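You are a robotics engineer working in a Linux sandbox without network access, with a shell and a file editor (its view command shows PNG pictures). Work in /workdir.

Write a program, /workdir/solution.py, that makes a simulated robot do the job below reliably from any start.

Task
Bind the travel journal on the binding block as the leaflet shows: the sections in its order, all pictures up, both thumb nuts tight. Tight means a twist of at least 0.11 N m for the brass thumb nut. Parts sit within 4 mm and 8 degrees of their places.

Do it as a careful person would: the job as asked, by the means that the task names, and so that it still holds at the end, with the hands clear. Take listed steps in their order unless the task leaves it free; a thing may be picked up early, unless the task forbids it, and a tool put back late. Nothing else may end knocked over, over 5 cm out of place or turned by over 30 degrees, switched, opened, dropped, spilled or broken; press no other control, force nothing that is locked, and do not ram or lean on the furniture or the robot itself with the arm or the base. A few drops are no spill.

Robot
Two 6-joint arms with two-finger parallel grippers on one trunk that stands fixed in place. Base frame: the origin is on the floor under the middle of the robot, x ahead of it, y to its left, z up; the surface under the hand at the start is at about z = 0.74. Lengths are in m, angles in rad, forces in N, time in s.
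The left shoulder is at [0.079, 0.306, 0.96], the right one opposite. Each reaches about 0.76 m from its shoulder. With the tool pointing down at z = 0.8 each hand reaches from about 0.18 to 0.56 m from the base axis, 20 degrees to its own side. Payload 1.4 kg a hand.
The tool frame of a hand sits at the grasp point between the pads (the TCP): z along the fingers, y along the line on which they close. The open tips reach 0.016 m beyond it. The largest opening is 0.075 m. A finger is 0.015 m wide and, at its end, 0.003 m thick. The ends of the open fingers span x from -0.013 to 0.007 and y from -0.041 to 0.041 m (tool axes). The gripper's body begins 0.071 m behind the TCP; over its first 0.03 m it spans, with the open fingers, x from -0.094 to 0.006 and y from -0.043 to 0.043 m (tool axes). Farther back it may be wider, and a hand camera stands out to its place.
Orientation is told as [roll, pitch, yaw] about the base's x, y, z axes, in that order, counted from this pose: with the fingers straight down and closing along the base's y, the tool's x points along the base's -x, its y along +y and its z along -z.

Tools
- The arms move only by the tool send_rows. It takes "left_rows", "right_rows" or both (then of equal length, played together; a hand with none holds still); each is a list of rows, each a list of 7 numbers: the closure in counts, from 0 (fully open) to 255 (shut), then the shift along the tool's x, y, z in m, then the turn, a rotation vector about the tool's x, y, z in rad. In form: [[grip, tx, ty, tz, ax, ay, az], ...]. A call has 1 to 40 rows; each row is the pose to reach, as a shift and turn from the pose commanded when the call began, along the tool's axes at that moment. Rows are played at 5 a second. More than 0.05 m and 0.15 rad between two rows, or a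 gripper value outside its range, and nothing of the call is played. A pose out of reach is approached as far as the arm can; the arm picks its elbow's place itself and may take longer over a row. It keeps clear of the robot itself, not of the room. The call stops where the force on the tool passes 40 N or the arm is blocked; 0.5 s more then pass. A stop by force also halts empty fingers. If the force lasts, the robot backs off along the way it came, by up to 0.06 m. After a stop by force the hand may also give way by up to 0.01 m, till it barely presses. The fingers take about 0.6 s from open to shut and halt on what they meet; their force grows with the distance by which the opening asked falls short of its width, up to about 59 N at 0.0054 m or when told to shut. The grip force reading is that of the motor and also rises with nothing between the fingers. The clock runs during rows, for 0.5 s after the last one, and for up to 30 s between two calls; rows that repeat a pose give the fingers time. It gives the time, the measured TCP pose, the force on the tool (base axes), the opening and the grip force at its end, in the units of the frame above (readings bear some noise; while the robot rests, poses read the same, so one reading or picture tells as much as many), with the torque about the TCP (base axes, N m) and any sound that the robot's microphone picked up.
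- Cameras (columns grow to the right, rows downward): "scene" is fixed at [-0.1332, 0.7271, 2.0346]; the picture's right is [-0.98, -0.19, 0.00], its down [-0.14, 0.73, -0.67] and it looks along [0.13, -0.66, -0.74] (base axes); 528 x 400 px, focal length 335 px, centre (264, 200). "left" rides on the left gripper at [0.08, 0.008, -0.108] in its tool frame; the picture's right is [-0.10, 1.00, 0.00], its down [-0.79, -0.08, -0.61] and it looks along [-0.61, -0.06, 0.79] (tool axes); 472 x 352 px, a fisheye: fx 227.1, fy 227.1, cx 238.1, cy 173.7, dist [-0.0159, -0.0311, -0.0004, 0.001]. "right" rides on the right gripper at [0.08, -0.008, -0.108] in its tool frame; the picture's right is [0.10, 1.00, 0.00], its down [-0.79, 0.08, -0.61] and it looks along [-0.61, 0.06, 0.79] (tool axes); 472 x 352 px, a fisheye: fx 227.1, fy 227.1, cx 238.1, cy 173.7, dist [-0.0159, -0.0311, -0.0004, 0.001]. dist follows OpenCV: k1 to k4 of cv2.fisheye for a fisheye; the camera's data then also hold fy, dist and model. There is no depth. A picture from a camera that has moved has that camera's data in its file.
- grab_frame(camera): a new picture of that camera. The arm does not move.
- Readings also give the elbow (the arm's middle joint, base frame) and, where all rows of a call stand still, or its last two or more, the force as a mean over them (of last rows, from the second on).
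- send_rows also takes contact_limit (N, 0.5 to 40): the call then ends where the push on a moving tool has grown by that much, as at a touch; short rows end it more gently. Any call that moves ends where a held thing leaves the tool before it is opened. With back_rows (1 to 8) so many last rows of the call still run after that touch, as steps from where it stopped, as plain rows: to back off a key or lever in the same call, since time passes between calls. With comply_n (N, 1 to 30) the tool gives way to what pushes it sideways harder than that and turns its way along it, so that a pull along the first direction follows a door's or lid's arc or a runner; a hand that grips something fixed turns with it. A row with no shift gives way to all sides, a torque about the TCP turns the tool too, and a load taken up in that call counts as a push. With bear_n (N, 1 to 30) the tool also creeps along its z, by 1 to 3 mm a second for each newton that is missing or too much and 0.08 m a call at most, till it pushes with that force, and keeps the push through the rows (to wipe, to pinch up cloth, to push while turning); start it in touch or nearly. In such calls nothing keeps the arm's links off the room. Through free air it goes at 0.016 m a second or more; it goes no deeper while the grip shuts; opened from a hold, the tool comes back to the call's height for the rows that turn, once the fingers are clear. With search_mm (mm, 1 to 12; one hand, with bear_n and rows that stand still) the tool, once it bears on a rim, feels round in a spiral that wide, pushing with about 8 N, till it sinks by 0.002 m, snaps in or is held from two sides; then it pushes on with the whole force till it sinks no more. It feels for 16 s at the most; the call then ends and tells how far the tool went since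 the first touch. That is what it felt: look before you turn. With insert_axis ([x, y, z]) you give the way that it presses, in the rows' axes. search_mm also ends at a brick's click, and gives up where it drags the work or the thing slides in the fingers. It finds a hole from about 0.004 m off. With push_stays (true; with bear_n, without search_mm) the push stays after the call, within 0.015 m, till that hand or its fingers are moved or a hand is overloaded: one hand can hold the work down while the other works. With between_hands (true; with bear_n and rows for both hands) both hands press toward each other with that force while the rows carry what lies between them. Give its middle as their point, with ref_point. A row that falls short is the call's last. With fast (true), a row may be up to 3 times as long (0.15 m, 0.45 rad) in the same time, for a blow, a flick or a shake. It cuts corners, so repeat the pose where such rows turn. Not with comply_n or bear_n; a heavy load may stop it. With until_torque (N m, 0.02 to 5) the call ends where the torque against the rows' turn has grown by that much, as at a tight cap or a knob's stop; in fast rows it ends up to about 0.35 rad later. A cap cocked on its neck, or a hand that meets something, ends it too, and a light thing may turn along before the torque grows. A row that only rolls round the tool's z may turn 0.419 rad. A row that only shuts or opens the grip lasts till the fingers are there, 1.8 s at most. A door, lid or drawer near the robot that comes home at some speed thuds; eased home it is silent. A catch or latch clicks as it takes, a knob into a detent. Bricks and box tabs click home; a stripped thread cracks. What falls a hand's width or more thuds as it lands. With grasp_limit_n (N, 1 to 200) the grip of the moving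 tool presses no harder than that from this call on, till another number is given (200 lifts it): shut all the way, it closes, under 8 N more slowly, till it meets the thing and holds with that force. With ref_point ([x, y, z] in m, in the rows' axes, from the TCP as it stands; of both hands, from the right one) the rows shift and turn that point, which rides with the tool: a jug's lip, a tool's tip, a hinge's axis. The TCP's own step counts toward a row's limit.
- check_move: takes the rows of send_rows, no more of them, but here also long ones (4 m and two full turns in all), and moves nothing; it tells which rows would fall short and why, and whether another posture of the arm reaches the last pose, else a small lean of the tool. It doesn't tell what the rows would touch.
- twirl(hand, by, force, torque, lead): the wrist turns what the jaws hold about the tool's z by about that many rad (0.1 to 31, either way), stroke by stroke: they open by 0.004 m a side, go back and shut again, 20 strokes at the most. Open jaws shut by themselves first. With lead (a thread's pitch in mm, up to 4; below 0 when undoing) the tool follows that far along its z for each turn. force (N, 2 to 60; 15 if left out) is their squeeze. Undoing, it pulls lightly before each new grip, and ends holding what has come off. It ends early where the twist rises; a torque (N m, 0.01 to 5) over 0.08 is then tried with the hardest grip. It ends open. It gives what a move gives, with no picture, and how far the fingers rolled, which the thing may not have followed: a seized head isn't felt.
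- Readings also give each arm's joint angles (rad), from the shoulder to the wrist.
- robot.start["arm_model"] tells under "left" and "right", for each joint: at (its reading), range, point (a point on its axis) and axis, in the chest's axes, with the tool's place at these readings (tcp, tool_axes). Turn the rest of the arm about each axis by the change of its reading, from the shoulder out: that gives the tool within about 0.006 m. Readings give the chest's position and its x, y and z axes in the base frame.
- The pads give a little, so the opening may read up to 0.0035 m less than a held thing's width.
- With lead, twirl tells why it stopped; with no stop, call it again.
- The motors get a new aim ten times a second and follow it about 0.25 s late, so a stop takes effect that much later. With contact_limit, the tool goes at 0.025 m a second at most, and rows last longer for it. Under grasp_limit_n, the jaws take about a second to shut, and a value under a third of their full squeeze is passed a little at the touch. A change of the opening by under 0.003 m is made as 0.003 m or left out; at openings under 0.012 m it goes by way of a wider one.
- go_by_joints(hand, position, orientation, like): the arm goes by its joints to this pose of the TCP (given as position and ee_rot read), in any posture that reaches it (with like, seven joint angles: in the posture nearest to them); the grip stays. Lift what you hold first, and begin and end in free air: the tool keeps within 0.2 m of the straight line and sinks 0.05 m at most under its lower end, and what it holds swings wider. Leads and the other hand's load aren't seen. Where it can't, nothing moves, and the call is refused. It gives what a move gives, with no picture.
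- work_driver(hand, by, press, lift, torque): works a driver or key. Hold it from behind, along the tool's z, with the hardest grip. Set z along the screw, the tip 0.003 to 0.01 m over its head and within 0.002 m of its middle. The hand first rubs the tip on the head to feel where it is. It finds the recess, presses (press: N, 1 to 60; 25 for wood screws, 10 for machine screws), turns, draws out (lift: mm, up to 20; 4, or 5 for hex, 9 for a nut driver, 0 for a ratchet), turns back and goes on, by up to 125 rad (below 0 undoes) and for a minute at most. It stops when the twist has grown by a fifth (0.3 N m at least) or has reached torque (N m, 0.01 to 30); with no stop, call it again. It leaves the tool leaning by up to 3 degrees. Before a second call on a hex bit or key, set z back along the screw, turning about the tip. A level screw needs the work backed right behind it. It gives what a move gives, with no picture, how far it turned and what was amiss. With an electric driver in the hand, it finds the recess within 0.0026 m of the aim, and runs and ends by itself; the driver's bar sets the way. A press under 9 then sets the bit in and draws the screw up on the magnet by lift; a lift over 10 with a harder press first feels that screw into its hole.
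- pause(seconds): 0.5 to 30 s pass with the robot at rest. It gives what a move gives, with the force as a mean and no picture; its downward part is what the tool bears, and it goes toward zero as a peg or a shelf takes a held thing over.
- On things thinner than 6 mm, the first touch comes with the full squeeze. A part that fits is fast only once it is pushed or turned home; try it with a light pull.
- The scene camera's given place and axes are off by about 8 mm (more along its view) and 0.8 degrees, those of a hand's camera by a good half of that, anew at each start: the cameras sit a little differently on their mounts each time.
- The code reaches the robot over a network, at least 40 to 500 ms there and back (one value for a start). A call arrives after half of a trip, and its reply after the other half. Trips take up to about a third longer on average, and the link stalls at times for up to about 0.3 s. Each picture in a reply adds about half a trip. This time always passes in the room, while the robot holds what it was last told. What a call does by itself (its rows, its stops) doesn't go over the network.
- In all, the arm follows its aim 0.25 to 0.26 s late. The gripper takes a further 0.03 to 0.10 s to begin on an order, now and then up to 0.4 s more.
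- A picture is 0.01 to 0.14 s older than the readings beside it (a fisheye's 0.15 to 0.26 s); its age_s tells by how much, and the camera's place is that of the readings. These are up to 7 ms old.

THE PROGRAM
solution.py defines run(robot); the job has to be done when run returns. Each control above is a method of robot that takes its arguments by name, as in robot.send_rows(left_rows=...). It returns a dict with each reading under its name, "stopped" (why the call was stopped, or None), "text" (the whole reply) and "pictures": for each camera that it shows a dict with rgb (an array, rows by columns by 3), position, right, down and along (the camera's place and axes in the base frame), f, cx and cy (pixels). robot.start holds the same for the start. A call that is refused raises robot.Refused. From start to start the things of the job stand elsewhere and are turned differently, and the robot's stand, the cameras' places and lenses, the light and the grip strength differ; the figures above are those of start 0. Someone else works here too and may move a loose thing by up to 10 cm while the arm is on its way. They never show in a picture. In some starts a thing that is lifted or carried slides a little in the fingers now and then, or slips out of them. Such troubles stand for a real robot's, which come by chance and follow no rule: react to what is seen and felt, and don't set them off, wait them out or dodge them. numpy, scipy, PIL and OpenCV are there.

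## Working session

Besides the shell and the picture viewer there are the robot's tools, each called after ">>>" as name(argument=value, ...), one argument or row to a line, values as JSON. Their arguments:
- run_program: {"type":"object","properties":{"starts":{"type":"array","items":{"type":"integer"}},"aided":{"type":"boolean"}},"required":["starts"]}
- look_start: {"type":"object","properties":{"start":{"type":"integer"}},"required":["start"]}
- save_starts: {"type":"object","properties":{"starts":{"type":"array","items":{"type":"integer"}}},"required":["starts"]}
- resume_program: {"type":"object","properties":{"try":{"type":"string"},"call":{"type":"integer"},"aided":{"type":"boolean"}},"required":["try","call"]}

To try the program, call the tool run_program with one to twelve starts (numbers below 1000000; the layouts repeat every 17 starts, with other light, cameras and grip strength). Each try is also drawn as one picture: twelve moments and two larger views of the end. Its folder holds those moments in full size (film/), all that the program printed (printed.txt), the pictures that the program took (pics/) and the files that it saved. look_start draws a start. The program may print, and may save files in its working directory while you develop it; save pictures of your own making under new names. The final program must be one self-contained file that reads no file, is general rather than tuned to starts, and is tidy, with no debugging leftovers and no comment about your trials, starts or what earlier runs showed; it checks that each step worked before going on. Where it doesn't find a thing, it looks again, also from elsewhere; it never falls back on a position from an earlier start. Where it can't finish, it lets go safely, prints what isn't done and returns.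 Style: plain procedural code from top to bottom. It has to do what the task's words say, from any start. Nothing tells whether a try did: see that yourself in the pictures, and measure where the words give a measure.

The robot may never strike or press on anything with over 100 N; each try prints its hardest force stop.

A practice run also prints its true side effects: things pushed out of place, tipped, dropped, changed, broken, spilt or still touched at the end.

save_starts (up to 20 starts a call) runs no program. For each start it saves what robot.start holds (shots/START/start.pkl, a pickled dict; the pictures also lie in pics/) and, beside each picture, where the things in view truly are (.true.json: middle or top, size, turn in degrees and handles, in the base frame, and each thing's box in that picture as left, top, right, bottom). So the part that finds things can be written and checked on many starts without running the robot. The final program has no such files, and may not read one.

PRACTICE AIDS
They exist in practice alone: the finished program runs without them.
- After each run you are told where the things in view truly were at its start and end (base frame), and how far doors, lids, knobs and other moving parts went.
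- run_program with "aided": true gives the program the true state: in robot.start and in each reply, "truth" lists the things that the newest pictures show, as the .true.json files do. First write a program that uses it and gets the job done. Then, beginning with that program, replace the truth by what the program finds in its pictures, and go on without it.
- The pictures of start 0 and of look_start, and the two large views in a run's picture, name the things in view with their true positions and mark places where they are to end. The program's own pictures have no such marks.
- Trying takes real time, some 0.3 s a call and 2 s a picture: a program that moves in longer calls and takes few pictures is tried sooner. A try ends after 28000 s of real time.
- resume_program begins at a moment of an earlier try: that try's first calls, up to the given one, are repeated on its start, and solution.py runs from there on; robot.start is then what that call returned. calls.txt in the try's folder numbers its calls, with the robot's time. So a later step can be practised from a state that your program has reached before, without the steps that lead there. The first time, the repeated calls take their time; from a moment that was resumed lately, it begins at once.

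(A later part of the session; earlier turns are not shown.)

```bash
cd /workdir; cat src/10_geometry.py src/20_camera.py dv.py dev.py truth.py
```

```text
"""Bind the travel journal: post bar, back cover, sections, front cover, washers, thumb nuts."""
from types import SimpleNamespace as Record

import cv2
import numpy as np
from scipy.spatial.transform import Rotation

# ---------------------------------------------------------------- poses and arm kinematics

HANDS = ("left", "right")
SIDE = {"left": 1.0, "right": -1.0}
TOOL_DOWN = np.diag([-1.0, 1.0, -1.0])
UP = np.array([0.0, 0.0, 1.0])

# Joint angles are kept in the right arm's sense; the left arm reads three of them negated.
JOINT_SIGNS = {"left": np.array([-1.0, 1, 1, 1, 1, -1]), "right": np.ones(6)}
SHOULDER_X, SHOULDER_Y, SHOULDER_Z, SHOULDER_OUT = 0.06, 0.3, 0.96, 0.02
UPPER_ARM, FOREARM, FOREARM_RISE, WRIST_DROP = 0.264, 0.245, 0.06, 0.074
WRIST_TO_TCP = np.array([0.044, 0.0, 0.1662])


def unit(v):
    v = np.asarray(v, float)
    return v / (np.linalg.norm(v, axis=-1, keepdims=True) + 1e-12)


def wrap(angle):
    return (angle + np.pi) % (2 * np.pi) - np.pi


def turn(w):
    """Rotation matrix of a rotation vector."""
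    return cv2.Rodrigues(np.array(w, float))[0]


def turn_of(R):
    """Rotation vector of a rotation matrix."""
    return Rotation.from_matrix(R).as_rotvec()


def pose(p=(0, 0, 0), R=None):
    T = np.eye(4)
    T[:3, 3] = p
    if R is not None:
        T[:3, :3] = R
    return T


def flat_pose(x, y, z, yaw):
    return pose((x, y, z), turn((0, 0, yaw)))


def yaw_of(T):
    return np.arctan2(T[1, 0], T[0, 0])


def inverse(T):
    return pose(-T[:3, :3].T @ T[:3, 3], T[:3, :3].T)


def apply(T, points):
    return np.asarray(points, float) @ T[:3, :3].T + T[:3, 3]


def shifted(T, d):
    """The pose moved by d in the base frame."""
    return pose(T[:3, 3] + np.asarray(d, float), T[:3, :3])


def nudged(T, d):
    """The pose moved by d[:3] and turned by d[3:] about its own origin, in the outer frame's axes."""
    return pose(T[:3, 3] + d[:3], turn(d[3:]) @ T[:3, :3])


def difference(A, B):
    """The six numbers by which nudged() takes B to A."""
    return np.r_[A[:3, 3] - B[:3, 3], turn_of(A[:3, :3] @ B[:3, :3].T)]


def chain(hand, q):
    """Tool pose, and each joint's axis and a point on it."""
    R = turn((0, 0, q[0]))
    base = np.array([SHOULDER_X, SIDE[hand] * SHOULDER_Y, SHOULDER_Z])
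    across = R[:, 1]
    shoulder = base + R[:, 0] * SHOULDER_OUT
    R = R @ turn((0, q[1], 0))
    elbow = shoulder + R[:, 2] * UPPER_ARM
    R = R @ turn((0, q[2] - np.pi / 2, 0))
    wrist = elbow + R @ (FOREARM, 0, FOREARM_RISE)
    R = R @ turn((0, q[3] - np.pi / 2, 0))
    centre = wrist - R[:, 2] * WRIST_DROP
    swing = -R[:, 0]
    R = R @ turn((np.pi / 2 - q[4], 0, 0)) @ turn((0, 0, -q[5])) @ TOOL_DOWN
    axes = np.array([UP, across, across, across, swing, R[:, 2]])
    points = np.array([base, shoulder, elbow, wrist, centre, centre])
    return pose(centre + R @ WRIST_TO_TCP, R), axes, points


def forward(hand, q):
    return chain(hand, q)[0]


def jacobian(hand, q):
    T, axes, points = chain(hand, q)
    return np.vstack([np.cross(axes, T[:3, 3] - points).T, axes.T])


def joints_for(hand, T):
    """Elbow-up joint angles for a tool pose; an elbow angle below zero means it is too far."""
    centre = T[:3, 3] - T[:3, :3] @ WRIST_TO_TCP - (SHOULDER_X, SIDE[hand] * SHOULDER_Y, SHOULDER_Z)
    q1 = np.arctan2(centre[1], centre[0])
    local = turn((0, 0, -q1)) @ T[:3, :3] @ TOOL_DOWN
    pitch = np.arctan2(local[0, 2], local[2, 2])
    swing = np.arcsin(np.clip(-local[1, 2], -1, 1))
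    rest = turn((-swing, 0, 0)) @ turn((0, -pitch, 0)) @ local
    out = np.hypot(centre[0], centre[1]) - SHOULDER_OUT + WRIST_DROP * np.sin(pitch)
    up = centre[2] + WRIST_DROP * np.cos(pitch)
    fore, span = np.hypot(FOREARM, FOREARM_RISE), np.hypot(out, up)
    cosine = (span ** 2 - UPPER_ARM ** 2 - fore ** 2) / (2 * UPPER_ARM * fore)
    bend = np.arccos(np.clip(cosine, -1, 1))
    q2 = np.arctan2(out, up) - np.arctan2(fore * np.sin(bend), UPPER_ARM + fore * np.cos(bend))
    q3 = bend + np.arctan2(FOREARM_RISE, FOREARM) - 10 * max(cosine - 1, 0)
    return np.array([q1, q2, q3, wrap(pitch - q2 - q3 + np.pi), np.pi / 2 - swing,
                     -np.arctan2(rest[1, 0], rest[0, 0])])


def read_pose(reply, hand):
    angles = Rotation.from_euler("xyz", reply[hand + "_ee_rot"])
    return pose(reply[hand + "_position"], angles.as_matrix() @ TOOL_DOWN)


# ---------------------------------------------------------------- hand cameras

def make_lens(picture):
    return Record(f=picture["f"], centre=np.array([picture["cx"], picture["cy"]]),
                  k=np.asarray(picture["dist"], float), size=picture["rgb"].shape[1::-1])


def distortion(lens, angle):
    a2 = angle * angle
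    return 1 + a2 * (lens.k[0] + a2 * (lens.k[1] + a2 * (lens.k[2] + a2 * lens.k[3])))


def pixels_of(lens, points):
    """Pixels of points given in the camera's frame."""
    r = np.hypot(points[..., 0], points[..., 1]) + 1e-12
    angle = np.minimum(np.arctan2(r, points[..., 2]), 1.45)
    return points[..., :2] * (lens.f * angle * distortion(lens, angle) / r)[..., None] + lens.centre


def rays_of(lens, pixels):
    """Unit rays, in the camera's frame, through pixels."""
    x = (np.asarray(pixels, float) - lens.centre) / lens.f
    r = np.linalg.norm(x, axis=-1) + 1e-12
    angle = r.copy()
    for _ in range(10):
        angle = np.minimum(r / distortion(lens, angle), 1.45)
    return np.concatenate([x * (np.sin(angle) / r)[..., None], np.cos(angle)[..., None]], -1)


def project(view, points):
    return pixels_of(view.lens, (np.asarray(points, float) - view.T[:3, 3]) @ view.T[:3, :3])


def on_plane(view, pixels, z):
    """Where the rays through pixels meet the level plane at height z."""
    rays = rays_of(view.lens, pixels) @ view.T[:3, :3].T
    return view.T[:3, 3] + rays * ((z - view.T[2, 3]) / np.minimum(rays[..., 2], -1e-3))[..., None]


def sample(image, pixels):
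    """Interpolated image values; the result has the pixels' shape."""
    flat = np.asarray(pixels, np.float32).reshape(-1, 2)
    count = len(flat)
    padded = np.zeros((-(-max(count, 1) // 1024) * 1024, 2), np.float32)
    padded[:count] = flat
    values = cv2.remap(image, padded.reshape(-1, 1024, 2), None, cv2.INTER_LINEAR)
    return values.reshape((-1,) + image.shape[2:])[:count].reshape(np.shape(pixels)[:-1] + image.shape[2:])


# One finger's outline as its camera sees it, in tool axes from the pad's face: back, tip, inner edge.
FINGER_OUTLINE = 1e-3 * np.array([(6.3, 17.6, -37.9), (5.75, 7.4, -12.4), (5.4, 2.55, 15.9), (4.55, 0.3, 16.0),
                                  (-5.8, 0.3, 16.65), (-17.9, 0.1, 2.0), (-51.3, 2.3, -35.2)])
FINGER_ROOT = 1e-3 * np.array([(-70, 3, -58), (6, 0, -66), (6, 27, -64), (6, 24, -50)])
TIP_DEPTH = 0.016
GRIPPER_FRONT = 1e-3 * np.array([(6, y, -60) for y in np.linspace(-64, 64, 9)])


def clear_mask(lens, mount, opening):
    """Pixels that show the room: inside the lens's circle and not hidden by the gripper."""
    width, height = lens.size
    columns, rows = np.meshgrid(np.arange(width), np.arange(height))
    inside = np.hypot(columns - lens.centre[0], rows - lens.centre[1]) < 0.98 * width / 2
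    inside &= (rows > 1) & (columns > 1) & (columns < width - 2)
    hidden = np.zeros((height, width), np.uint8)
    to_camera = inverse(mount)
    for sign in (1, -1):
        corners = (np.vstack([FINGER_OUTLINE, FINGER_ROOT]) + (0, opening / 2, 0)) * (1, sign, 1)
        ring = np.vstack([np.linspace(a, b, 5) for a, b in zip(corners, np.roll(corners, -1, 0))])
        cv2.fillPoly(hidden, [np.round(pixels_of(lens, apply(to_camera, ring))).astype(np.int32)], 1)
    front = pixels_of(lens, apply(to_camera, GRIPPER_FRONT))
    body = np.vstack([front, (front[-1, 0], height), (front[0, 0], height)])
    cv2.fillPoly(hidden, [np.round(body).astype(np.int32)], 1)
    hidden = cv2.dilate(hidden, cv2.getStructuringElement(cv2.MORPH_ELLIPSE, (5, 5)))
    return (inside & (hidden == 0)).astype(np.float32)


def without(view, corners):
    """The view with what lies behind a convex body masked out."""
    corners = np.asarray(corners, float)
    between = np.vstack([corners * t + corners[:, None].reshape(-1, 1, 3) * (1 - t) for t in (0, 0.25, 0.5)])
    pixels = np.round(project(view, between.reshape(-1, 3))).astype(np.int32)
    hidden = np.zeros(view.clear.shape, np.uint8)
    cv2.fillConvexPoly(hidden, cv2.convexHull(pixels), 1)
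    masked = Record(**vars(view))
    masked.clear = view.clear * (cv2.dilate(hidden, np.ones((5, 5), np.uint8)) == 0)
    return masked


# ---------------------------------------------------------------- fitting outlines to edges

def line_edge(a, b, outward, like, spacing=0.004, sigma=0.35):
    """Sample points of a straight edge; like() rates the colour expected on its inner side."""
    a, b = np.array(a, float), np.array(b, float)
    count = max(2, int(round(np.linalg.norm(b - a) / spacing)))
    points = a + ((np.arange(count) + 0.5) / count)[:, None] * (b - a)
    return Record(points=points, tangents=np.tile(unit(b - a), (count, 1)),
                  outward=np.tile(unit(outward), (count, 1)), like=like, sigma=sigma)


def arc_edge(centre, radius, angles, sense, like, sigma=0.35):
    """Sample points of a circle about z; sense is 1 for a disc's rim and -1 for a hole's."""
    radial = np.stack([np.cos(angles), np.sin(angles), np.zeros(len(angles))], 1)
    return Record(points=np.array(centre, float) + radius * radial, tangents=np.cross(UP, radial),
                  outward=sense * radial, like=like, sigma=sigma)


def find_edges(view, T, edges, reach):
    """Searches across each modelled edge point for the picture's edge."""
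    sizes = [len(e.points) for e in edges]
    local = np.vstack([e.points for e in edges])
    points = apply(T, local)
    at = project(view, points)
    along = unit(project(view, points + 1e-4 * np.vstack([e.tangents for e in edges]) @ T[:3, :3].T) - at)
    out = project(view, points + 1e-4 * np.vstack([e.outward for e in edges]) @ T[:3, :3].T) - at
    normal = along[:, ::-1] * (-1, 1)
    normal = normal * np.where((normal * out).sum(1) < 0, -1, 1)[:, None]
    steps = np.arange(-np.ceil(reach) - 2.5, np.ceil(reach) + 2.6, 0.5)
    grid = at[:, None] + steps[None, :, None] * normal[:, None]
    profile = sum(sample(view.image, grid + k * along[:, None]) for k in (-0.8, 0, 0.8)) / 3
    strength = np.linalg.norm(profile[:, 4:] - profile[:, :-4], axis=2)[:, 2:-2]
    likeness = np.vstack([e.like(p) for e, p in zip(edges, np.split(profile, np.cumsum(sizes)[:-1]))])
    clear = sample(view.clear, grid) > 0.99
    offsets = steps[5:-5]
    before, peak, after = strength[:, :-2], strength[:, 1:-1], strength[:, 2:]
    inner, outer = likeness[:, 1:-9], likeness[:, 9:-1]
    score = np.sqrt(peak) * inner * (1.15 - np.minimum(outer / (inner + 1e-3), 1))
    score *= (peak >= before) & (peak > after) & (peak > 0.07) & clear[:, 3:-7] & clear[:, 7:-3]
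    score *= (inner > 0.15) * np.exp(-0.5 * (offsets / (0.8 * reach)) ** 2)
    rows, best = np.arange(len(at)), score.argmax(1)
    a, b, c = before[rows, best], peak[rows, best], after[rows, best]
    shift = offsets[best] + 0.25 * (a - c) / np.minimum(a - 2 * b + c, -1e-6)
    middle = len(steps) // 2
    visible = clear[:, middle - 3:middle + 4].all(1)
    found = visible & (score[rows, best] > 0)
    sigma = np.repeat([e.sigma for e in edges], sizes) * np.hypot(1, 0.2 / np.maximum(b, 1e-3))
    return Record(local=local[found], pixels=(at + shift[:, None] * normal)[found], normal=normal[found],
                  sigma=sigma[found], visible=int(visible.sum()), total=len(at),
                  edge=np.repeat(np.arange(len(edges)), sizes)[found])


def edge_errors(view, T, found):
    """Pixel errors of the found edge points, and how they change as the pose is nudged."""
    points = apply(T, found.local)
    at = project(view, points)
    slope = np.stack([((project(view, points + 1e-5 * e) - at) * found.normal).sum(1) / 1e-5 for e in np.eye(3)], 1)
    return ((found.pixels - at) * found.normal).sum(1), np.hstack([slope, np.cross(points - T[:3, 3], slope)])


def fit_outline(view, T, outline, spread, reaches=(6, 4, 2.5, 2)):
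    """Moves a pose till the outline lies on the picture's edges.

    outline(eye) gives the edges for a camera at eye in the thing's frame; spread holds how far
    the pose may be off (six standard deviations, or their covariance).
    """
    spread = np.asarray(spread, float)
    prior = np.zeros((7, 7))
    prior[:6, :6] = np.diag(spread ** -2.0) if spread.ndim == 1 else np.linalg.inv(spread)
    prior[6, 6] = 0.1 ** -2
    guess, swell = T, 0.0
    for reach in reaches:
        found = find_edges(view, T, outline(apply(inverse(T), view.T[:3, 3])), reach)
        if len(found.local) < 6:
            return Record(T=guess, support=0.0, seen=found.visible / found.total, count=0, info=np.zeros((6, 6)))
        for scale in (reach, 0.5 * reach, max(0.25 * reach, 0.6)):
            errors, slopes = edge_errors(view, T, found)
            errors, slopes = errors - swell, np.c_[slopes, np.ones(len(errors))]
            weights = 1 / ((1 + (errors / scale) ** 2) ** 2 * (found.sigma ** 2 + (0.2 * scale) ** 2))
            info = slopes.T @ (slopes * weights[:, None])
            step = np.linalg.solve(info + prior, slopes.T @ (weights * errors) - prior @ np.r_[difference(T, guess), swell])
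            T, swell = nudged(T, step[:6]), swell + step[6]
    good = np.abs(edge_errors(view, T, found)[0] - swell) < 0.9
    info = info[:6, :6] - np.outer(info[:6, 6], info[6, :6]) / (info[6, 6] + prior[6, 6])
    return Record(T=T, support=good.sum() / max(found.visible, 1), seen=found.visible / found.total,
                  count=int(good.sum()), info=info, found=found, good=good)


def like_colour(colour, hue_spread=0.06, dark=0.5, bright=0.4):
    """Rates colours by their nearness in chromaticity and, loosely, in brightness."""
    colour = np.asarray(colour, float)

    def rate(values):
        total = values.sum(-1) + 0.05
        chroma = np.linalg.norm((values + 0.05 / 3) / total[..., None] - (colour + 0.05 / 3) / (colour.sum() + 0.05), axis=-1)
        level = np.log(total / (colour.sum() + 0.05))
        return np.exp(-0.5 * ((chroma / hue_spread) ** 2 + (level / np.where(level < 0, dark, bright)) ** 2))
    return rate


def like_darker(values):
    """Rates each profile's darker parts highest."""
    level = values.sum(-1)
    low, high = level.min(-1, keepdims=True), level.max(-1, keepdims=True)
    return 1 - 0.95 * (level - low) / (high - low + 1e-3)


def like_brighter(values):
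    return like_darker(-values)


def finger_edges(opening):
    edges = []
    for sign in (1, -1):
        corners = (FINGER_OUTLINE + (0, opening / 2, 0)) * (1, sign, 1)
        outward = [(0, sign, 0), (0, sign, 0), (0, 0, 1), (0, -sign, 0), (0, -sign, 0), (0, -sign, 0)]
        for a, b, out in zip(corners[:-1], corners[1:], outward):
            trim = 0.08 if np.linalg.norm(b - a) > 0.004 else 0.1
            edges.append(line_edge(a + trim * (b - a), b - trim * (b - a), out, like_darker, 0.003))
    return edges


def find_mount(view, nominal, opening):
    """The camera's true place on its hand, from the fingers in a picture with a light background."""
    own = Record(image=view.image, lens=view.lens, T=np.eye(4), clear=np.ones(view.image.shape[:2], np.float32))
    edges = finger_edges(opening)
    lever = np.eye(6)
    lever[:3, 3:] = np.cross(np.eye(3), inverse(nominal)[:3, 3]).T
    spread = lever @ np.diag([0.0035] * 3 + [0.005] * 3) ** 2 @ lever.T
    fit = fit_outline(own, inverse(nominal), lambda eye: edges, spread, (18, 12, 8, 5, 3, 2, 2))
    return inverse(fit.T), fit.support
import glob,pickle,sys
for f in sorted(glob.glob('/workdir/src/*.py')): exec(compile(open(f).read(),f,'exec'))
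np.set_printoptions(linewidth=220,suppress=True,precision=2)
def nominal(h):
    R=Rotation.from_rotvec([-0.4967,-0.5476,1.6012] if h=='left' else [-0.5334,-0.4838,1.4155]).as_matrix()
    return pose((0.08,0.008*SIDE[h],-0.108),R)
def oldviews(d):
    log=pickle.load(open(f'/workdir/runs/{d}/log.pkl','rb')); last=log[0][2]; V=[]; prev={h:None for h in HANDS}; cmd={}
    for n,k,r in log:
        if r and 'left_position' in r: last=r
        if n=='cmd': cmd[k['h']]=pose(k['p'],k['R'])
        if n=='grab_frame':
            h=k['camera']; pic=r['pictures'][h]; Tt=read_pose(last,h)
            V.append(Record(hand=h,rgb=pic['rgb'],image=pic['rgb'].astype(np.float32)/110,lens=make_lens(pic),opening=last[h+'_opening'],tool=Tt,q=joints_for(h,Tt),qc=joints_for(h,cmd[h]),reply=last))
    M={}
    for h in HANDS:
        w=[v for v in V if v.hand==h and v.tool[2,3]>1.1 and v.opening>0.07]
        if w: M[h],s=find_mount(w[0],nominal(h),w[0].opening); print(d,h,difference(M[h],nominal(h))*1e3,round(s,2))
        else: M[h]=nominal(h)
    for v in V: v.mount=M[v.hand]; v.T=v.tool@v.mount; v.clear=clear_mask(v.lens,v.mount,v.opening)
    return V
def draw(view,items,sc=3,box=None,mask=True):
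    rgb=view.rgb.copy()
    if mask: rgb[...,2]=np.where(view.clear>0,rgb[...,2],np.maximum(rgb[...,2],110))
    im=cv2.resize(rgb[...,::-1],None,fx=sc,fy=sc,interpolation=cv2.INTER_CUBIC)
    for uv,col in items:
        for u in np.reshape(uv,(-1,2)): cv2.circle(im,tuple(np.round(((u+0.5)*sc-0.5)*16).astype(int).tolist()),16,col,-1,cv2.LINE_AA,shift=4)
    if box is not None: x,y,w,h=[int(b*sc) for b in box]; im=im[max(y,0):y+h,max(x,0):x+w]
    return np.ascontiguousarray(im[::-1,::-1])
def fitpts(view,f):
    if not f.count: return []
    return [(f.found.pixels[f.good],(0,255,0)),(f.found.pixels[~f.good],(0,0,255))]
def sheet(ims,out,cols):
    H=max(i.shape[0] for i in ims); W=max(i.shape[1] for i in ims)
    ims=[cv2.copyMakeBorder(i,0,H-i.shape[0]+2,0,W-i.shape[1]+2,0) for i in ims]
    while len(ims)%cols: ims.append(np.zeros_like(ims[0]))
    cv2.imwrite(out,np.vstack([np.hstack(ims[i:i+cols]) for i in range(0,len(ims),cols)]))
import numpy as np, pickle
from kin import *
class Log:
    def __init__(s,robot):
        s.r=robot; s.start=robot.start; s.Refused=robot.Refused; s.log=[('start',{},robot.start)]
    def __getattr__(s,n):
        f=getattr(s.r,n)
        def g(**k):
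            r=f(**k); s.log.append((n,k,r)); return r
        return g
    def note(s,n,**k): s.log.append((n,k,None))
    def save(s): pickle.dump(s.log,open('log.pkl','wb'))
def pose(r,h): return np.array(r[h+'_position']), rpy(*r[h+'_ee_rot'])
CMD={};ARM={};Q={}
def init(robot):
    for h in ('left','right'):
        CMD[h]=pose(robot.start,h); ARM[h]=Arm(robot.start,h); Q[h]=np.array(robot.start[h+'_joint angles'])[J]
def move(robot,h,p,R,grip=0,step=0.03,hold=2,verbose=True,**kw):
    p=np.array(p,float)
    q,e=ARM[h].ik(p,R,Q[h])
    if e>1e-4 or q[2]<0.3: print('UNREACHABLE',p,e,q); return None
    Q[h]=q
    p0,Rc=CMD[h]
    d=Rc.T@(p-p0); w=Rot.from_matrix(Rc.T@R).as_rotvec()
    n=int(max(1,np.ceil(np.linalg.norm(d)/step),np.ceil(np.linalg.norm(w)/0.12)))
    rows=[[grip,*(d*k/n),*(w*k/n)] for k in range(1,n+1)]
    rows+= [rows[-1]]*hold
    r=robot.send_rows(**{h+'_rows':[[float(x) for x in q] for q in rows]},**kw)
    CMD[h]=(p,R); robot.note('cmd',h=h,p=p,R=R,q=q)
    pm,Rm=pose(r,h)
    qm,_=ARM[h].ik(pm,Rm,q)
    if verbose: print(h,'t',r['time'],'err mm',np.round((pm-p)*1e3,1),'dq mrad',np.round((qm-q)*1e3,1),'F',r.get(h+'_mean force'),r['stopped'] or '')
    return r
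import json,glob
def things(s):
    out=[]
    for c in ['scene','right','left']:
        try: d=json.load(open(f'shots/{s}/pics/000_{c}.true.json'))
        except: continue
        for t in d['things']:
            if not any(o['name']==t['name'] and o.get('centre')==t.get('centre') for o in out): out.append(t)
    return out
if __name__=='__main__':
    import pickle
    for s in range(17):
        d=pickle.load(open(f'shots/{s}/start.pkl','rb'))
        print('==',s,d['left_position'],d['right_position'],d['pictures']['scene']['position'])
        T=things(s)
        def f(t): return f"{t['name'].replace(' journal section','').replace('brass ','').replace('leather ','')}{t.get('centre')}y{t.get('yaw')}"+(f"T{t.get('tilt')}" if t.get('tilt') else '')
        print('  ',' '.join(f(t) for t in sorted(T,key=lambda t:t['name'][::-1]) if t['name'].split()[0] not in ('red','purple','blue','green') and 'yaw' in t))
        print('  ',[t for t in T if 'yaw' not in t])
```

View /workdir/v/s0_right.png

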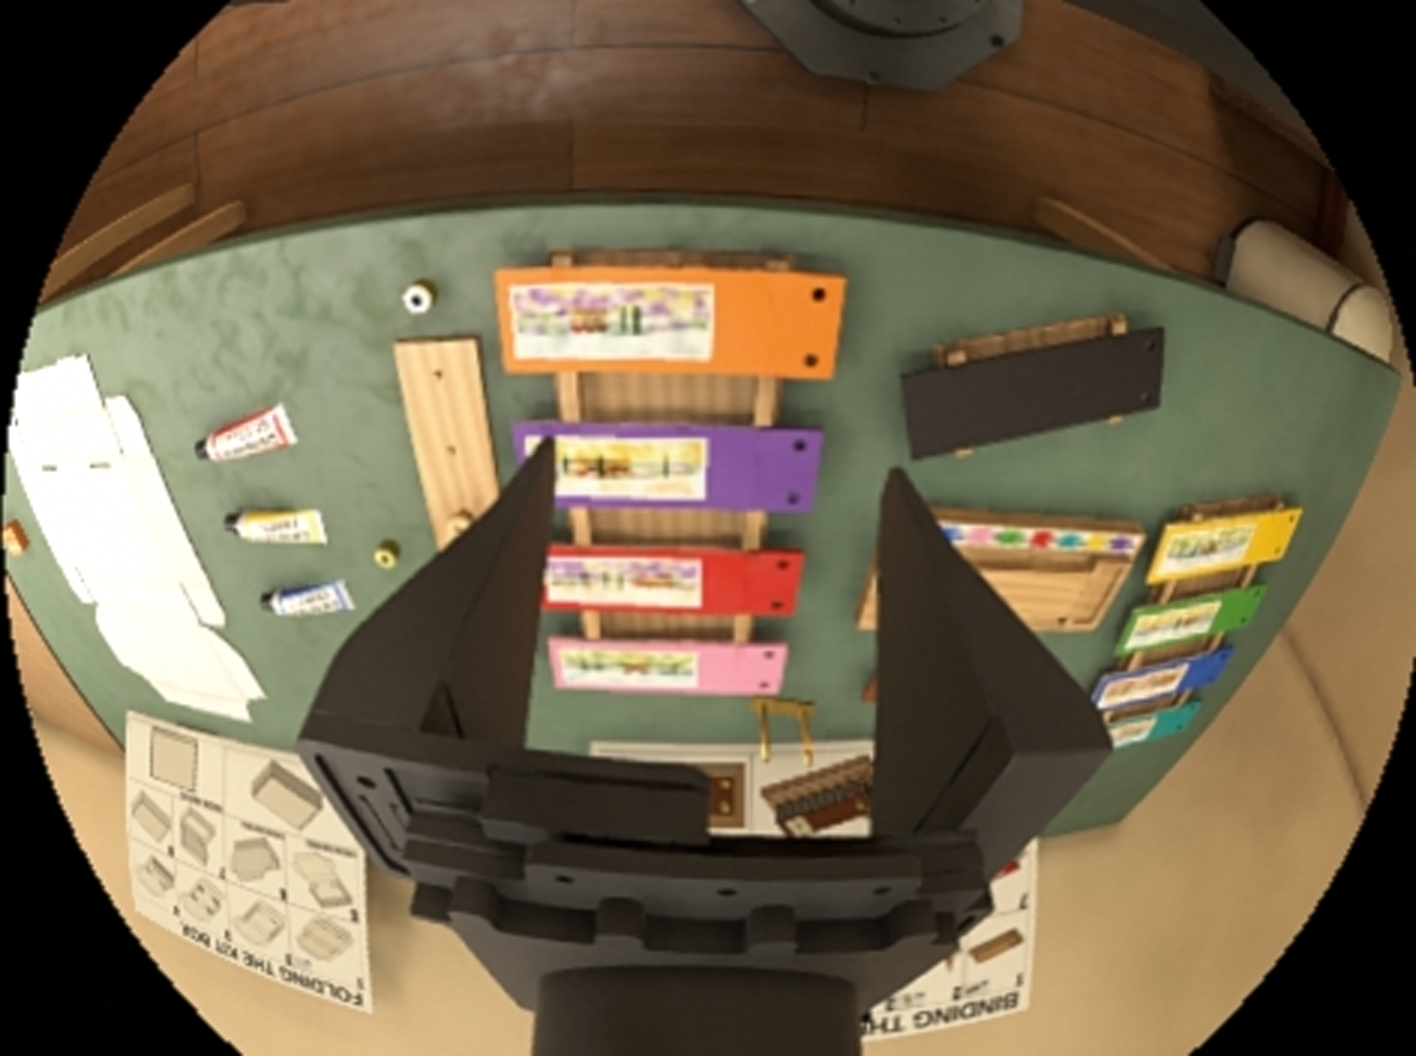

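View /workdir/v/a.png

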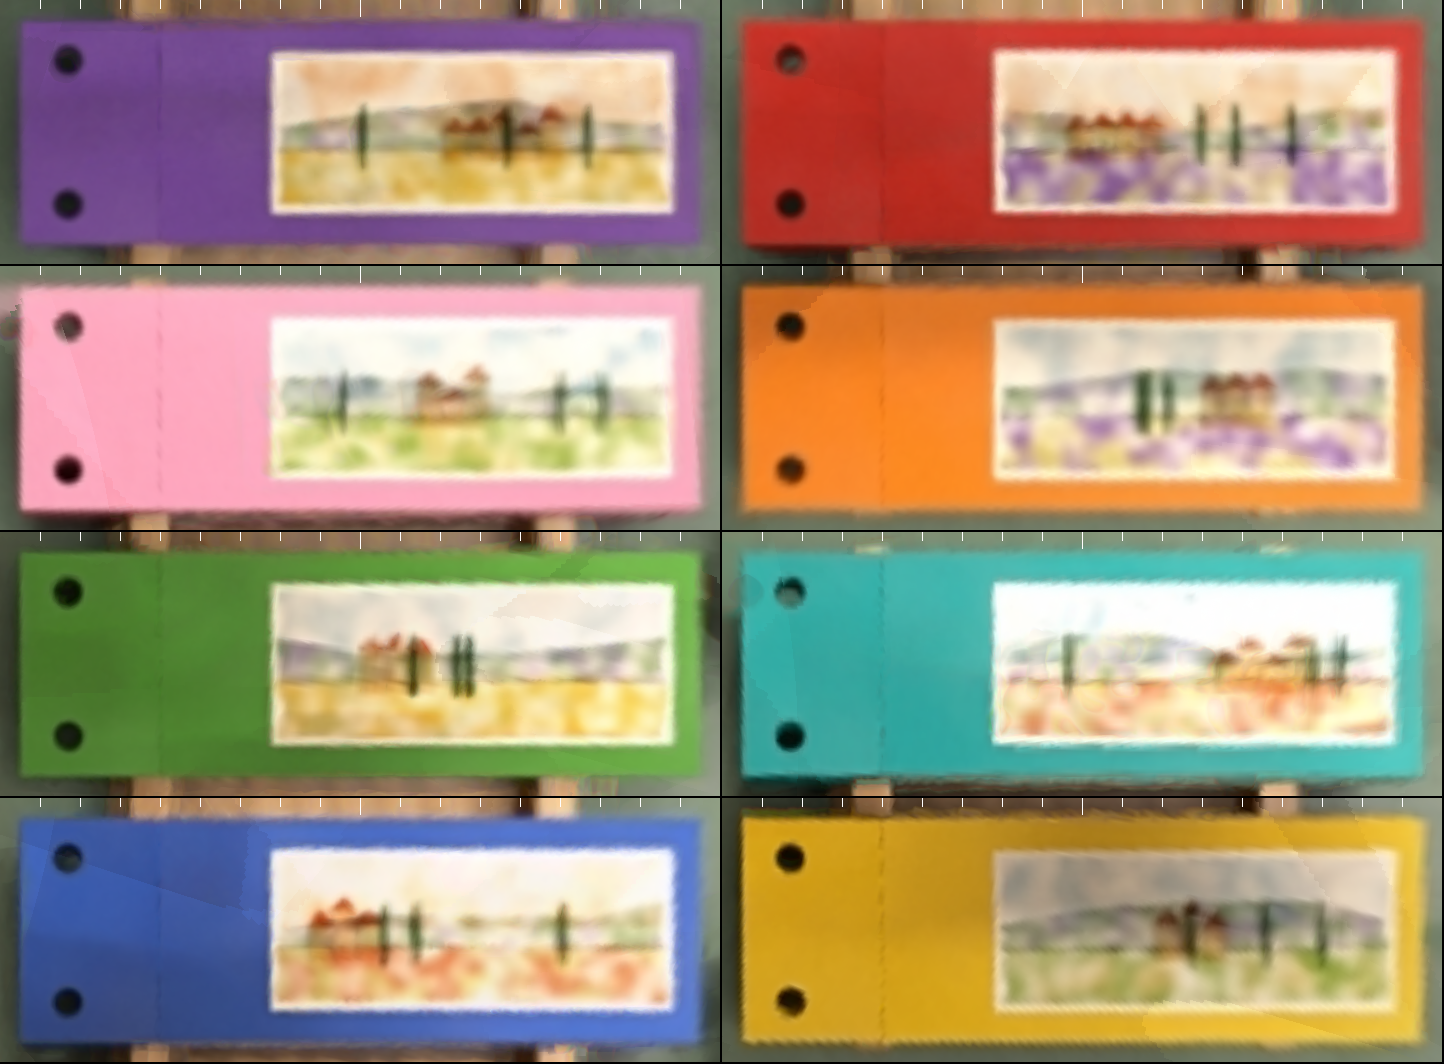

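```bash
cd /workdir; python3 truth.py 2>&1 | cut -c1-900; cat solution.py t8.py; cat shots/0/pics/000_right.true.json | head -c 2500
```

```text
== 0 [0.3016, 0.3928, 0.9598] [0.3106, -0.2421, 0.9609] [-0.1332  0.7271  2.0346]
   binding block[0.523, -0.023, 0.755]y-92.0 orange[0.351, -0.26, 0.756]y-90.0 pink[0.615, -0.259, 0.756]y-90.0 teal[0.745, 0.227, 0.756]y-81.0 yellow[0.484, 0.186, 0.756]y-81.0 post bar[0.682, -0.164, 0.77]y166.0 washer[0.485, -0.388, 0.758]y90.0 washer[0.535, -0.388, 0.758]y90.0 black back cover[0.375, -0.048, 0.756]y-72.0 brown front cover[0.644, -0.018, 0.756]y-100.0 thumb nut[0.52, -0.454, 0.746]y-93.0 thumb nut[0.338, -0.392, 0.746]y-54.0
   []
== 1 [0.2712, 0.0229, 0.9639] [0.2994, -0.2564, 0.9609] [-0.6607  0.85    2.3081]
   binding block[0.421, 0.021, 0.755]y-90.0 orange[0.301, -0.199, 0.756]y-87.0 pink[0.564, -0.185, 0.756]y-87.0 teal[0.557, 0.263, 0.756]y-83.0 yellow[0.295, 0.229, 0.756]y-83.0 post bar[0.353, -0.402, 0.77]y85.0 washer[0.394, -0.33, 0.758]y90.0 washer[0.444, -0.33, 0.758]y90.0 black back cover[0.272, 0.005, 0.756]y-85.0 brown front cover[0.563, 0.039, 0.756]y-85.0 thumb nut[0.516, -0.371, 0.748]y-1.0T90 thumb nut[0.429, -0.415, 0.746]y-68.0
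   []
== 2 [0.2948, 0.4097, 0.9619] [0.3173, -0.234, 0.9975] [-0.8485 -1.9181  1.7542]
   binding block[0.507, 0.015, 0.755]y-97.0 orange[0.373, -0.195, 0.756]y-90.0 pink[0.637, -0.195, 0.756]y-90.0 teal[0.646, 0.234, 0.756]y-107.0 yellow[0.394, 0.313, 0.756]y-107.0 post bar[0.347, -0.328, 0.77]y-156.0 washer[0.518, -0.328, 0.758]y91.0 washer[0.568, -0.328, 0.758]y91.0 black back cover[0.361, 0.006, 0.756]y-77.0 brown front cover[0.634, 0.033, 0.756]y-78.0 thumb nut[0.708, -0.383, 0.746]y-103.0 thumb nut[0.402, -0.423, 0.746]y36.0
   []
== 3 [0.3127, 0.1137, 0.9823] [0.3136, -0.2383, 0.9611] [-0.1165  0.4962  2.3368]
   binding block[0.46, 0.064, 0.755]y-99.0 orange[0.296, -0.154, 0.756]y-89.0 pink[0.56, -0.149, 0.756]y-89.0 teal[0.592, 0.324, 0.756]y-102.0 yellow[0.334, 0.378, 0.756]y-102.0 post bar[0.309, -0.304, 0.77]y-116.0 washer[0.474, -0.288, 0.758]y90.0 washer[0.524, -0.288, 0.758]y90.0 black back cover[0.305, 0.105, 0.756]y-93.0 brown front cover[0.602, 0.058, 0.756]y-104.0 thumb nut[0.589, -0.264, 0.754]y152.0 thumb nut[0.572, -0.385, 0.746]y157.0
   []
== 4 [0.276, 0.1863, 1.0217] [0.2805, -0.4302, 0.9573] [0.0253 1.055  2.3286]
   binding block[0.451, 0.174, 0.755]y-86.0 orange[0.319, -0.041, 0.756]y-88.0 pink[0.582, -0.031, 0.756]y-88.0 teal[0.611, 0.379, 0.756]y-102.0 yellow[0.353, 0.434, 0.756]y-102.0 post bar[0.719, -0.143, 0.746]y43.0T97 black back cover[0.318, 0.199, 0.756]y-102.0 brown front cover[0.617, 0.183, 0.756]y-77.0 thumb nut[0.284, -0.19, 0.746]y90.0 thumb nut[0.257, 0.005, 0.746]y159.0
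   [{'name': 'white card box left front ear', 'centre': [0.364, -0.481, 0.741], 'handles': [[0.342, -0.49, 0.741]], 'moves': 'turns', 'axis': [0.0, 1.0, 0.0], 'pivot': [0.393, -0.48, 0.741], 'now': -0.0, 'shut_open': [90.0, 0.0], 'box': [206, 171, 218, 176]}]
== 5 [0.3043, 0.3873, 0.959] [0.3255, -0.3107, 0.961] [-0.0836 -2.3049  2.1048]
   binding block[0.366, 0.013, 0.755]y-89.0 orange[0.209, -0.192, 0.756]y-92.0 pink[0.472, -0.202, 0.756]y-92.0 teal[0.478, 0.278, 0.756]y-88.0 yellow[0.214, 0.269, 0.756]y-88.0 post bar[0.519, -0.366, 0.77]y-75.0 washer[0.287, -0.354, 0.758]y94.0 washer[0.337, -0.35, 0.758]y94.0 black back cover[0.25, 0.062, 0.756]y-103.0 brown front cover[0.5, -0.011, 0.756]y-100.0 thumb nut[0.233, -0.068, 0.746]y-12.0 thumb nut[0.471, -0.46, 0.746]y52.0
   []
== 6 [0.3156, 0.1018, 0.9623] [0.3521, -0.1766, 0.9614] [-0.3234 -1.9569  1.8954]
   binding block[0.408, 0.07, 0.755]y-91.0 orange[0.298, -0.151, 0.756]y-89.0 pink[0.562, -0.146, 0.756]y-89.0 teal[0.542, 0.281, 0.756]y-90.0 yellow[0.278, 0.28, 0.756]y-90.0 post bar[0.561, -0.361, 0.77]y125.0 washer[0.385, -0.288, 0.758]y90.0 washer[0.435, -0.288, 0.758]y90.0 black back cover[0.257, 0.059, 0.756]y-86.0 brown front cover[0.566, 0.052, 0.756]y-73.0 thumb nut[0.26, -0.354, 0.746]y176.0 thumb nut[0.323, -0.002, 0.746]y9.0
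   []
== 7 [0.2891, 0.4143, 0.9583] [0.3465, -0.231, 0.9612] [-0.7115 -2.5596  2.2952]
   binding block[0.512, 0.017, 0.755]y-96.0 orange[0.353, -0.186, 0.756]y-94.0 pink[0.616, -0.206, 0.756]y-94.0 teal[0.631, 0.269, 0.756]y-83.0 yellow[0.369, 0.236, 0.756]y-83.0 post bar[0.618, -0.409, 0.77]y21.0 washer[0.485, -0.338, 0.758]y90.0 washer[0.535, -0.338, 0.758]y90.0 black back cover[0.387, 0.039, 0.756]y-91.0 brown front cover[0.664, -0.009, 0.756]y-100.0 thumb nut[0.48, -0.412, 0.746]y-169.0 thumb nut[0.325, -0.305, 0.746]y-111.0
   []
== 8 [0.2759, 0.4376, 1.0044] [0.3313, -0.2141, 0.9877] [-0.3329 -1.9762  1.8133]
   fittings board[0.496, -0.282, 0.749]y-90.0 binding block[0.498, 0.091, 0.755]y-84.0 orange[0.374, -0.124, 0.756]y-95.0 pink[0.637, -0.148, 0.756]y-95.0 teal[0.646, 0.307, 0.756]y-99.0 yellow[0.385, 0.349, 0.756]y-99.0 post bar[0.492, -0.361, 0.77]y105.0 washer[0.486, -0.282, 0.758]y90.0 washer[0.536, -0.282, 0.758]y90.0 black back cover[0.369, 0.078, 0.756]y-81.0 brown front cover[0.615, 0.057, 0.756]y-84.0 drying rest[0.506, -0.136, 0.747]y-95.0
   []
== 9 [0.3355, 0.2077, 0.9611] [0.304, -0.1368, 0.9612] [0.0776 0.5493 2.3015]
   binding block[0.486, 0.167, 0.755]y-89.0 orange[0.33, -0.034, 0.756]y-93.0 pink[0.593, -0.049, 0.756]y-93.0 teal[0.6, 0.381, 0.756]y-94.0 yellow[0.337, 0.397, 0.756]y-94.0 post bar[0.557, -0.255, 0.77]y-159.0 washer[0.435, -0.188, 0.758]y90.0 washer[0.485, -0.188, 0.758]y90.0 black back cover[0.366, 0.168, 0.756]y-96.0 brown front cover[0.604, 0.167, 0.756]y-87.0 thumb nut[0.274, -0.147, 0.746]y-106.0 thumb nut[0.338, -0.2, 0.754]y6.0
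   []
== 10 [0.3167, 0.1048, 0.9617] [0.2584, -0.4667, 0.9579] [-0.0521  0.6005  2.2185]
   binding block[0.504, 0.095, 0.755]y-101.0 orange[0.363, -0.161, 0.756]y-87.0 pink[0.627, -0.146, 0.756]y-87.0 teal[0.638, 0.349, 0.756]y-83.0 yellow[0.376, 0.315, 0.756]y-83.0 post bar[0.674, -0.276, 0.77]y-81.0 washer[0.485, -0.288, 0.758]y90.0 washer[0.535, -0.288, 0.758]y90.0 black back cover[0.37, 0.039, 0.756]y-81.0 brown front cover[0.659, 0.123, 0.756]y-79.0 drying rest[0.37, 0.039, 0.747]y-81.0
   []
== 11 [0.2646, 0.063, 1.0003] [0.2977, -0.1494, 0.9898] [-0.5465  0.8324  1.9663]
   binding block[0.355, 0.092, 0.755]y98.0 orange[0.223, -0.13, 0.756]y-95.0 pink[0.486, -0.153, 0.756]y-95.0 teal[0.485, 0.345, 0.756]y-82.0 yellow[0.224, 0.306, 0.756]y-82.0 post bar[0.554, -0.325, 0.778]y134.0 washer[0.425, -0.316, 0.758]y97.0 washer[0.475, -0.31, 0.758]y97.0 black back cover[0.221, 0.074, 0.756]y-101.0 brown front cover[0.482, 0.086, 0.756]y-78.0 drying rest[0.355, -0.141, 0.747]y-95.0 thumb nut[0.285, -0.249, 0.746]y-85.0
   []
== 12 [0.2999, 0.1485, 0.9625] [0.348, -0.1844, 0.9613] [-0.2699  0.6518  2.1662]
   binding block[0.46, 0.123, 0.755]y-89.0 orange[0.325, -0.084, 0.756]y-94.0 pink[0.588, -0.104, 0.756]y-94.0 teal[0.588, 0.387, 0.756]y-85.0 yellow[0.325, 0.363, 0.756]y-85.0 post bar[0.275, -0.22, 0.77]y-153.0 washer[0.435, -0.236, 0.758]y90.0 washer[0.485, -0.237, 0.758]y90.0 black back cover[0.334, 0.161, 0.756]y-68.0 brown front cover[0.574, 0.163, 0.756]y-101.0 thumb nut[0.519, -0.298, 0.746]y-159.0 thumb nut[0.664, -0.327, 0.746]y-149.0
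   []
== 13 [0.3107, 0.1288, 0.9609] [0.3389, -0.2018, 0.9614] [0.0041 0.5708 2.2353]
   binding block[0.518, 0.096, 0.755]y-96.0 orange[0.377, -0.129, 0.756]y-90.0 pink[0.641, -0.13, 0.756]y-90.0 teal[0.638, 0.302, 0.756]y-99.0 yellow[0.377, 0.343, 0.756]y-99.0 post bar[0.576, -0.342, 0.77]y-108.0 washer[0.438, -0.274, 0.758]y93.0 washer[0.488, -0.271, 0.758]y93.0 black back cover[0.375, 0.103, 0.756]y-108.0 brown front cover[0.676, 0.111, 0.756]y-86.0 drying rest[0.375, 0.103, 0.747]y-108.0 thumb nut[0.378, -0.368, 0.746]y34.0
   []
== 14 [0.2689, 0.0413, 0.9629] [0.3502, -0.2729, 0.9611] [-0.0657  0.4603  2.2533]
   binding block[0.407, 0.027, 0.755]y-74.0 orange[0.273, -0.195, 0.756]y-90.0 pink[0.537, -0.195, 0.756]y-90.0 teal[0.53, 0.318, 0.756]y-80.0 yellow[0.27, 0.273, 0.756]y-80.0 post bar[0.385, -0.405, 0.77]y15.0 washer[0.382, -0.322, 0.758]y91.0 washer[0.432, -0.322, 0.758]y91.0 black back cover[0.279, 0.053, 0.756]y-89.0 brown front cover[0.55, 0.023, 0.756]y-90.0 thumb nut[0.491, -0.404, 0.746]y81.0 thumb nut[0.21, -0.135, 0.746]y-151.0
   []
== 15 [0.2898, 0.4137, 0.9598] [0.353, -0.2823, 0.9613] [-0.112   0.5085  2.288 ]
   binding block[0.518, 0.042, 0.755]y-99.0 orange[0.372, -0.209, 0.756]y-84.0 pink[0.634, -0.182, 0.756]y-84.0 teal[0.627, 0.272, 0.756]y-84.0 yellow[0.364, 0.246, 0.756]y-84.0 post bar[0.594, -0.406, 0.77]y-69.0 washer[0.485, -0.338, 0.758]y90.0 washer[0.535, -0.338, 0.758]y90.0 black back cover[0.363, 0.032, 0.756]y-103.0 brown front cover[0.655, 0.013, 0.756]y-94.0 thumb nut[0.34, -0.087, 0.746]y32.0 thumb nut[0.427, -0.395, 0.746]y144.0
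   []
== 16 [0.3384, 0.2568, 1.0136] [0.2926, -0.4179, 1.0177] [-0.2547  0.6195  2.2658]
   binding block[0.407, 0.175, 0.755]y-101.0 orange[0.272, -0.037, 0.756]y-94.0 pink[0.535, -0.057, 0.756]y-94.0 teal[0.554, 0.417, 0.756]y-99.0 yellow[0.293, 0.458, 0.756]y-99.0 post bar[0.617, -0.264, 0.77]y134.0 washer[0.385, -0.188, 0.758]y90.0 washer[0.435, -0.188, 0.758]y90.0 black back cover[0.257, 0.216, 0.756]y-90.0 brown front cover[0.548, 0.215, 0.756]y-96.0 thumb nut[0.258, -0.226, 0.746]y-117.0 thumb nut[0.217, 0.076, 0.746]y-103.0
   []
import sys; sys.path.insert(0,'/workdir')
from dev import *
def run(robot):
    robot=Log(robot); init(robot)
    for h,sg in (('right',-1),('left',1)):
        move(robot,h,[0.28,0.38*sg,0.97],rpy(0,0,0),verbose=False)
    for h,sg in (('right',-1),('left',1)):
        for p,e in [([0.27,0.34*sg,0.95],(0,0,0)),([0.25,0.06*sg,0.95],(0,0,0)),([0.42,0.08*sg,0.93],(0,-0.1,0)),([0.50,0.1*sg,0.98],(0,-0.7,0)),([0.48,0.32*sg,0.93],(0,-0.1,0)),([0.45,0.35*sg,1.15],(0,-1.1,0.6*sg))]:
            if move(robot,h,p,rpy(*e),verbose=False): robot.grab_frame(camera=h)
        move(robot,h,[0.45,0.35*sg,1.15],rpy(0,-1.1,0.6*sg),grip=170,hold=5,verbose=False); robot.grab_frame(camera=h)
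        move(robot,h,[0.25,0.45*sg,0.98],rpy(0,0,0),verbose=False)
    robot.save()
from dv import *
from truth import things
def outline_for(c):
    like=like_colour(c)
    def outline(eye):
        E=[]
        for a,b,o in (((-.085,-.028),(.085,-.028),(0,-1)),((-.085,.028),(.085,.028),(0,1)),((-.085,-.028),(-.085,.028),(-1,0)),((.085,-.028),(.085,.028),(1,0))):
            near=(eye[:2]-a)@np.array(o)>0.01
            E.append(line_edge((*a,0),(*b,0),(*o,0),like,sigma=1.5 if near else 0.35))
        return E
    return outline
V=oldviews('005_start6'); T={t['name'].split()[0]:t for t in things(6) if 'section' in t['name'] or 'cover' in t['name']}
acc={}
for v in V:
    if v.tool[2,3]>1.1: continue
    for n,t in T.items():
        P=flat_pose(*t['centre'][:2],0.758,np.radians(t['yaw']))
        if np.linalg.norm(P[:3,3]-v.T[:3,3])>0.26: continue
        c=np.median(sample(v.image,project(v,apply(P,[(u,w,0) for u in np.linspace(-.065,-.04,5) for w in np.linspace(-.01,.01,5)]))),0)
        f=fit_outline(v,P,outline_for(c),[.01,.01,.01,.05,.05,.05],(20,14,10,6,4,2,2))
        if f.support>0.7 and f.seen>0.7:
            U,W=np.meshgrid(np.arange(-.09,.09,.00025),np.arange(.033,-.033,-.00025)); uv=project(v,apply(f.T,np.stack([U,W,U*0],-1)))
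            acc.setdefault(n,[]).append(np.where(sample(v.clear,uv)[...,None]>0.99,sample(v.image,uv),np.nan))
ims=[]
for n,a in acc.items():
    print(n,len(a)); im=np.nan_to_num(np.nanmedian(a,0)*110).clip(0,255).astype(np.uint8)[...,::-1].copy()
    for x in range(-80,90,10): cv2.line(im,((x+90)*4,0),((x+90)*4,8 if x else 16),(255,255,255))
    ims.append(im)
sheet(ims,'v/a.png',2)
pickle.dump({n:np.nanmedian(a,0) for n,a in acc.items()},open('rect.pkl','wb'))
{"time_s": 0.0, "things": [{"name": "binding block", "centre": [0.523, -0.023, 0.755], "size": [0.204, 0.1, 0.03], "yaw": -92.0, "tilt": 0, "foot_top_z": [0.74, 0.77], "box": [285, 170, 382, 214]}, {"name": "brass post bar", "centre": [0.682, -0.164, 0.77], "size": [0.018, 0.054, 0.059], "yaw": 166.0, "tilt": 0, "foot_top_z": [0.74, 0.799], "box": [250, 231, 273, 257]}, {"name": "black back cover", "centre": [0.375, -0.048, 0.756], "size": [0.17, 0.056, 0.004], "yaw": -72.0, "tilt": 0, "foot_top_z": [0.754, 0.757], "box": [299, 99, 393, 157]}, {"name": "purple journal section", "centre": [0.439, -0.26, 0.756], "size": [0.17, 0.056, 0.004], "yaw": -90.0, "tilt": 0, "foot_top_z": [0.754, 0.758], "box": [170, 140, 275, 171]}, {"name": "yellow journal section", "centre": [0.484, 0.186, 0.756], "size": [0.17, 0.056, 0.004], "yaw": -81.0, "tilt": 0, "foot_top_z": [0.754, 0.758], "box": [381, 168, 434, 195]}, {"name": "teal journal section", "centre": [0.745, 0.227, 0.756], "size": [0.17, 0.056, 0.004], "yaw": -81.0, "tilt": 0, "foot_top_z": [0.754, 0.758], "box": [367, 233, 401, 250]}, {"name": "red journal section", "centre": [0.527, -0.26, 0.756], "size": [0.17, 0.056, 0.004], "yaw": -90.0, "tilt": 0, "foot_top_z": [0.754, 0.758], "box": [180, 182, 268, 205]}, {"name": "green journal section", "centre": [0.571, 0.2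, 0.756], "size": [0.17, 0.056, 0.004], "yaw": -81.0, "tilt": 0, "foot_top_z": [0.754, 0.758], "box": [371, 194, 423, 219]}, {"name": "pink journal section", "centre": [0.615, -0.259, 0.756], "size": [0.17, 0.056, 0.004], "yaw": -90.0, "tilt": 0, "foot_top_z": [0.754, 0.758], "box": [183, 213, 263, 232]}, {"name": "blue journal section", "centre": [0.658, 0.213, 0.756], "size": [0.17, 0.056, 0.004], "yaw": -81.0, "tilt": 0, "foot_top_z": [0.754, 0.758], "box": [364, 215, 411, 238]}, {"name": "orange journal section", "centre": [0.351, -0.26, 0.756], "size": [0.17, 0.056, 0.004], "yaw": -90.0, "tilt": 0, "foot_top_z": [0.754, 0.758], "box": [162, 88, 284, 128]}, {"name": "brown front cover", "centre": [0.644, -0.018, 0.756], "size": [0.17, 0.056, 0.004], "yaw": -100.0, "tilt": 0, "foot_top_z": [0.754, 0.757]}, {"name": "leather washer", "centre": [0.485, -0.388, 0.758], "size": [0.018, 0.018, 0.005], "yaw": 90.0, "tilt": 0, "foot_top_z": [0.756, 0.761]}, {"name": "leather washer", "centre": [0.535, -0.388, 0.758], "size": [0.018, 0.018, 0.005], "yaw": 90.0, "tilt": 0, "foot_top_z": [0.756, 0.761]}, {"name": "brass thumb nut", "centre": [0.52, -0.454, 
```

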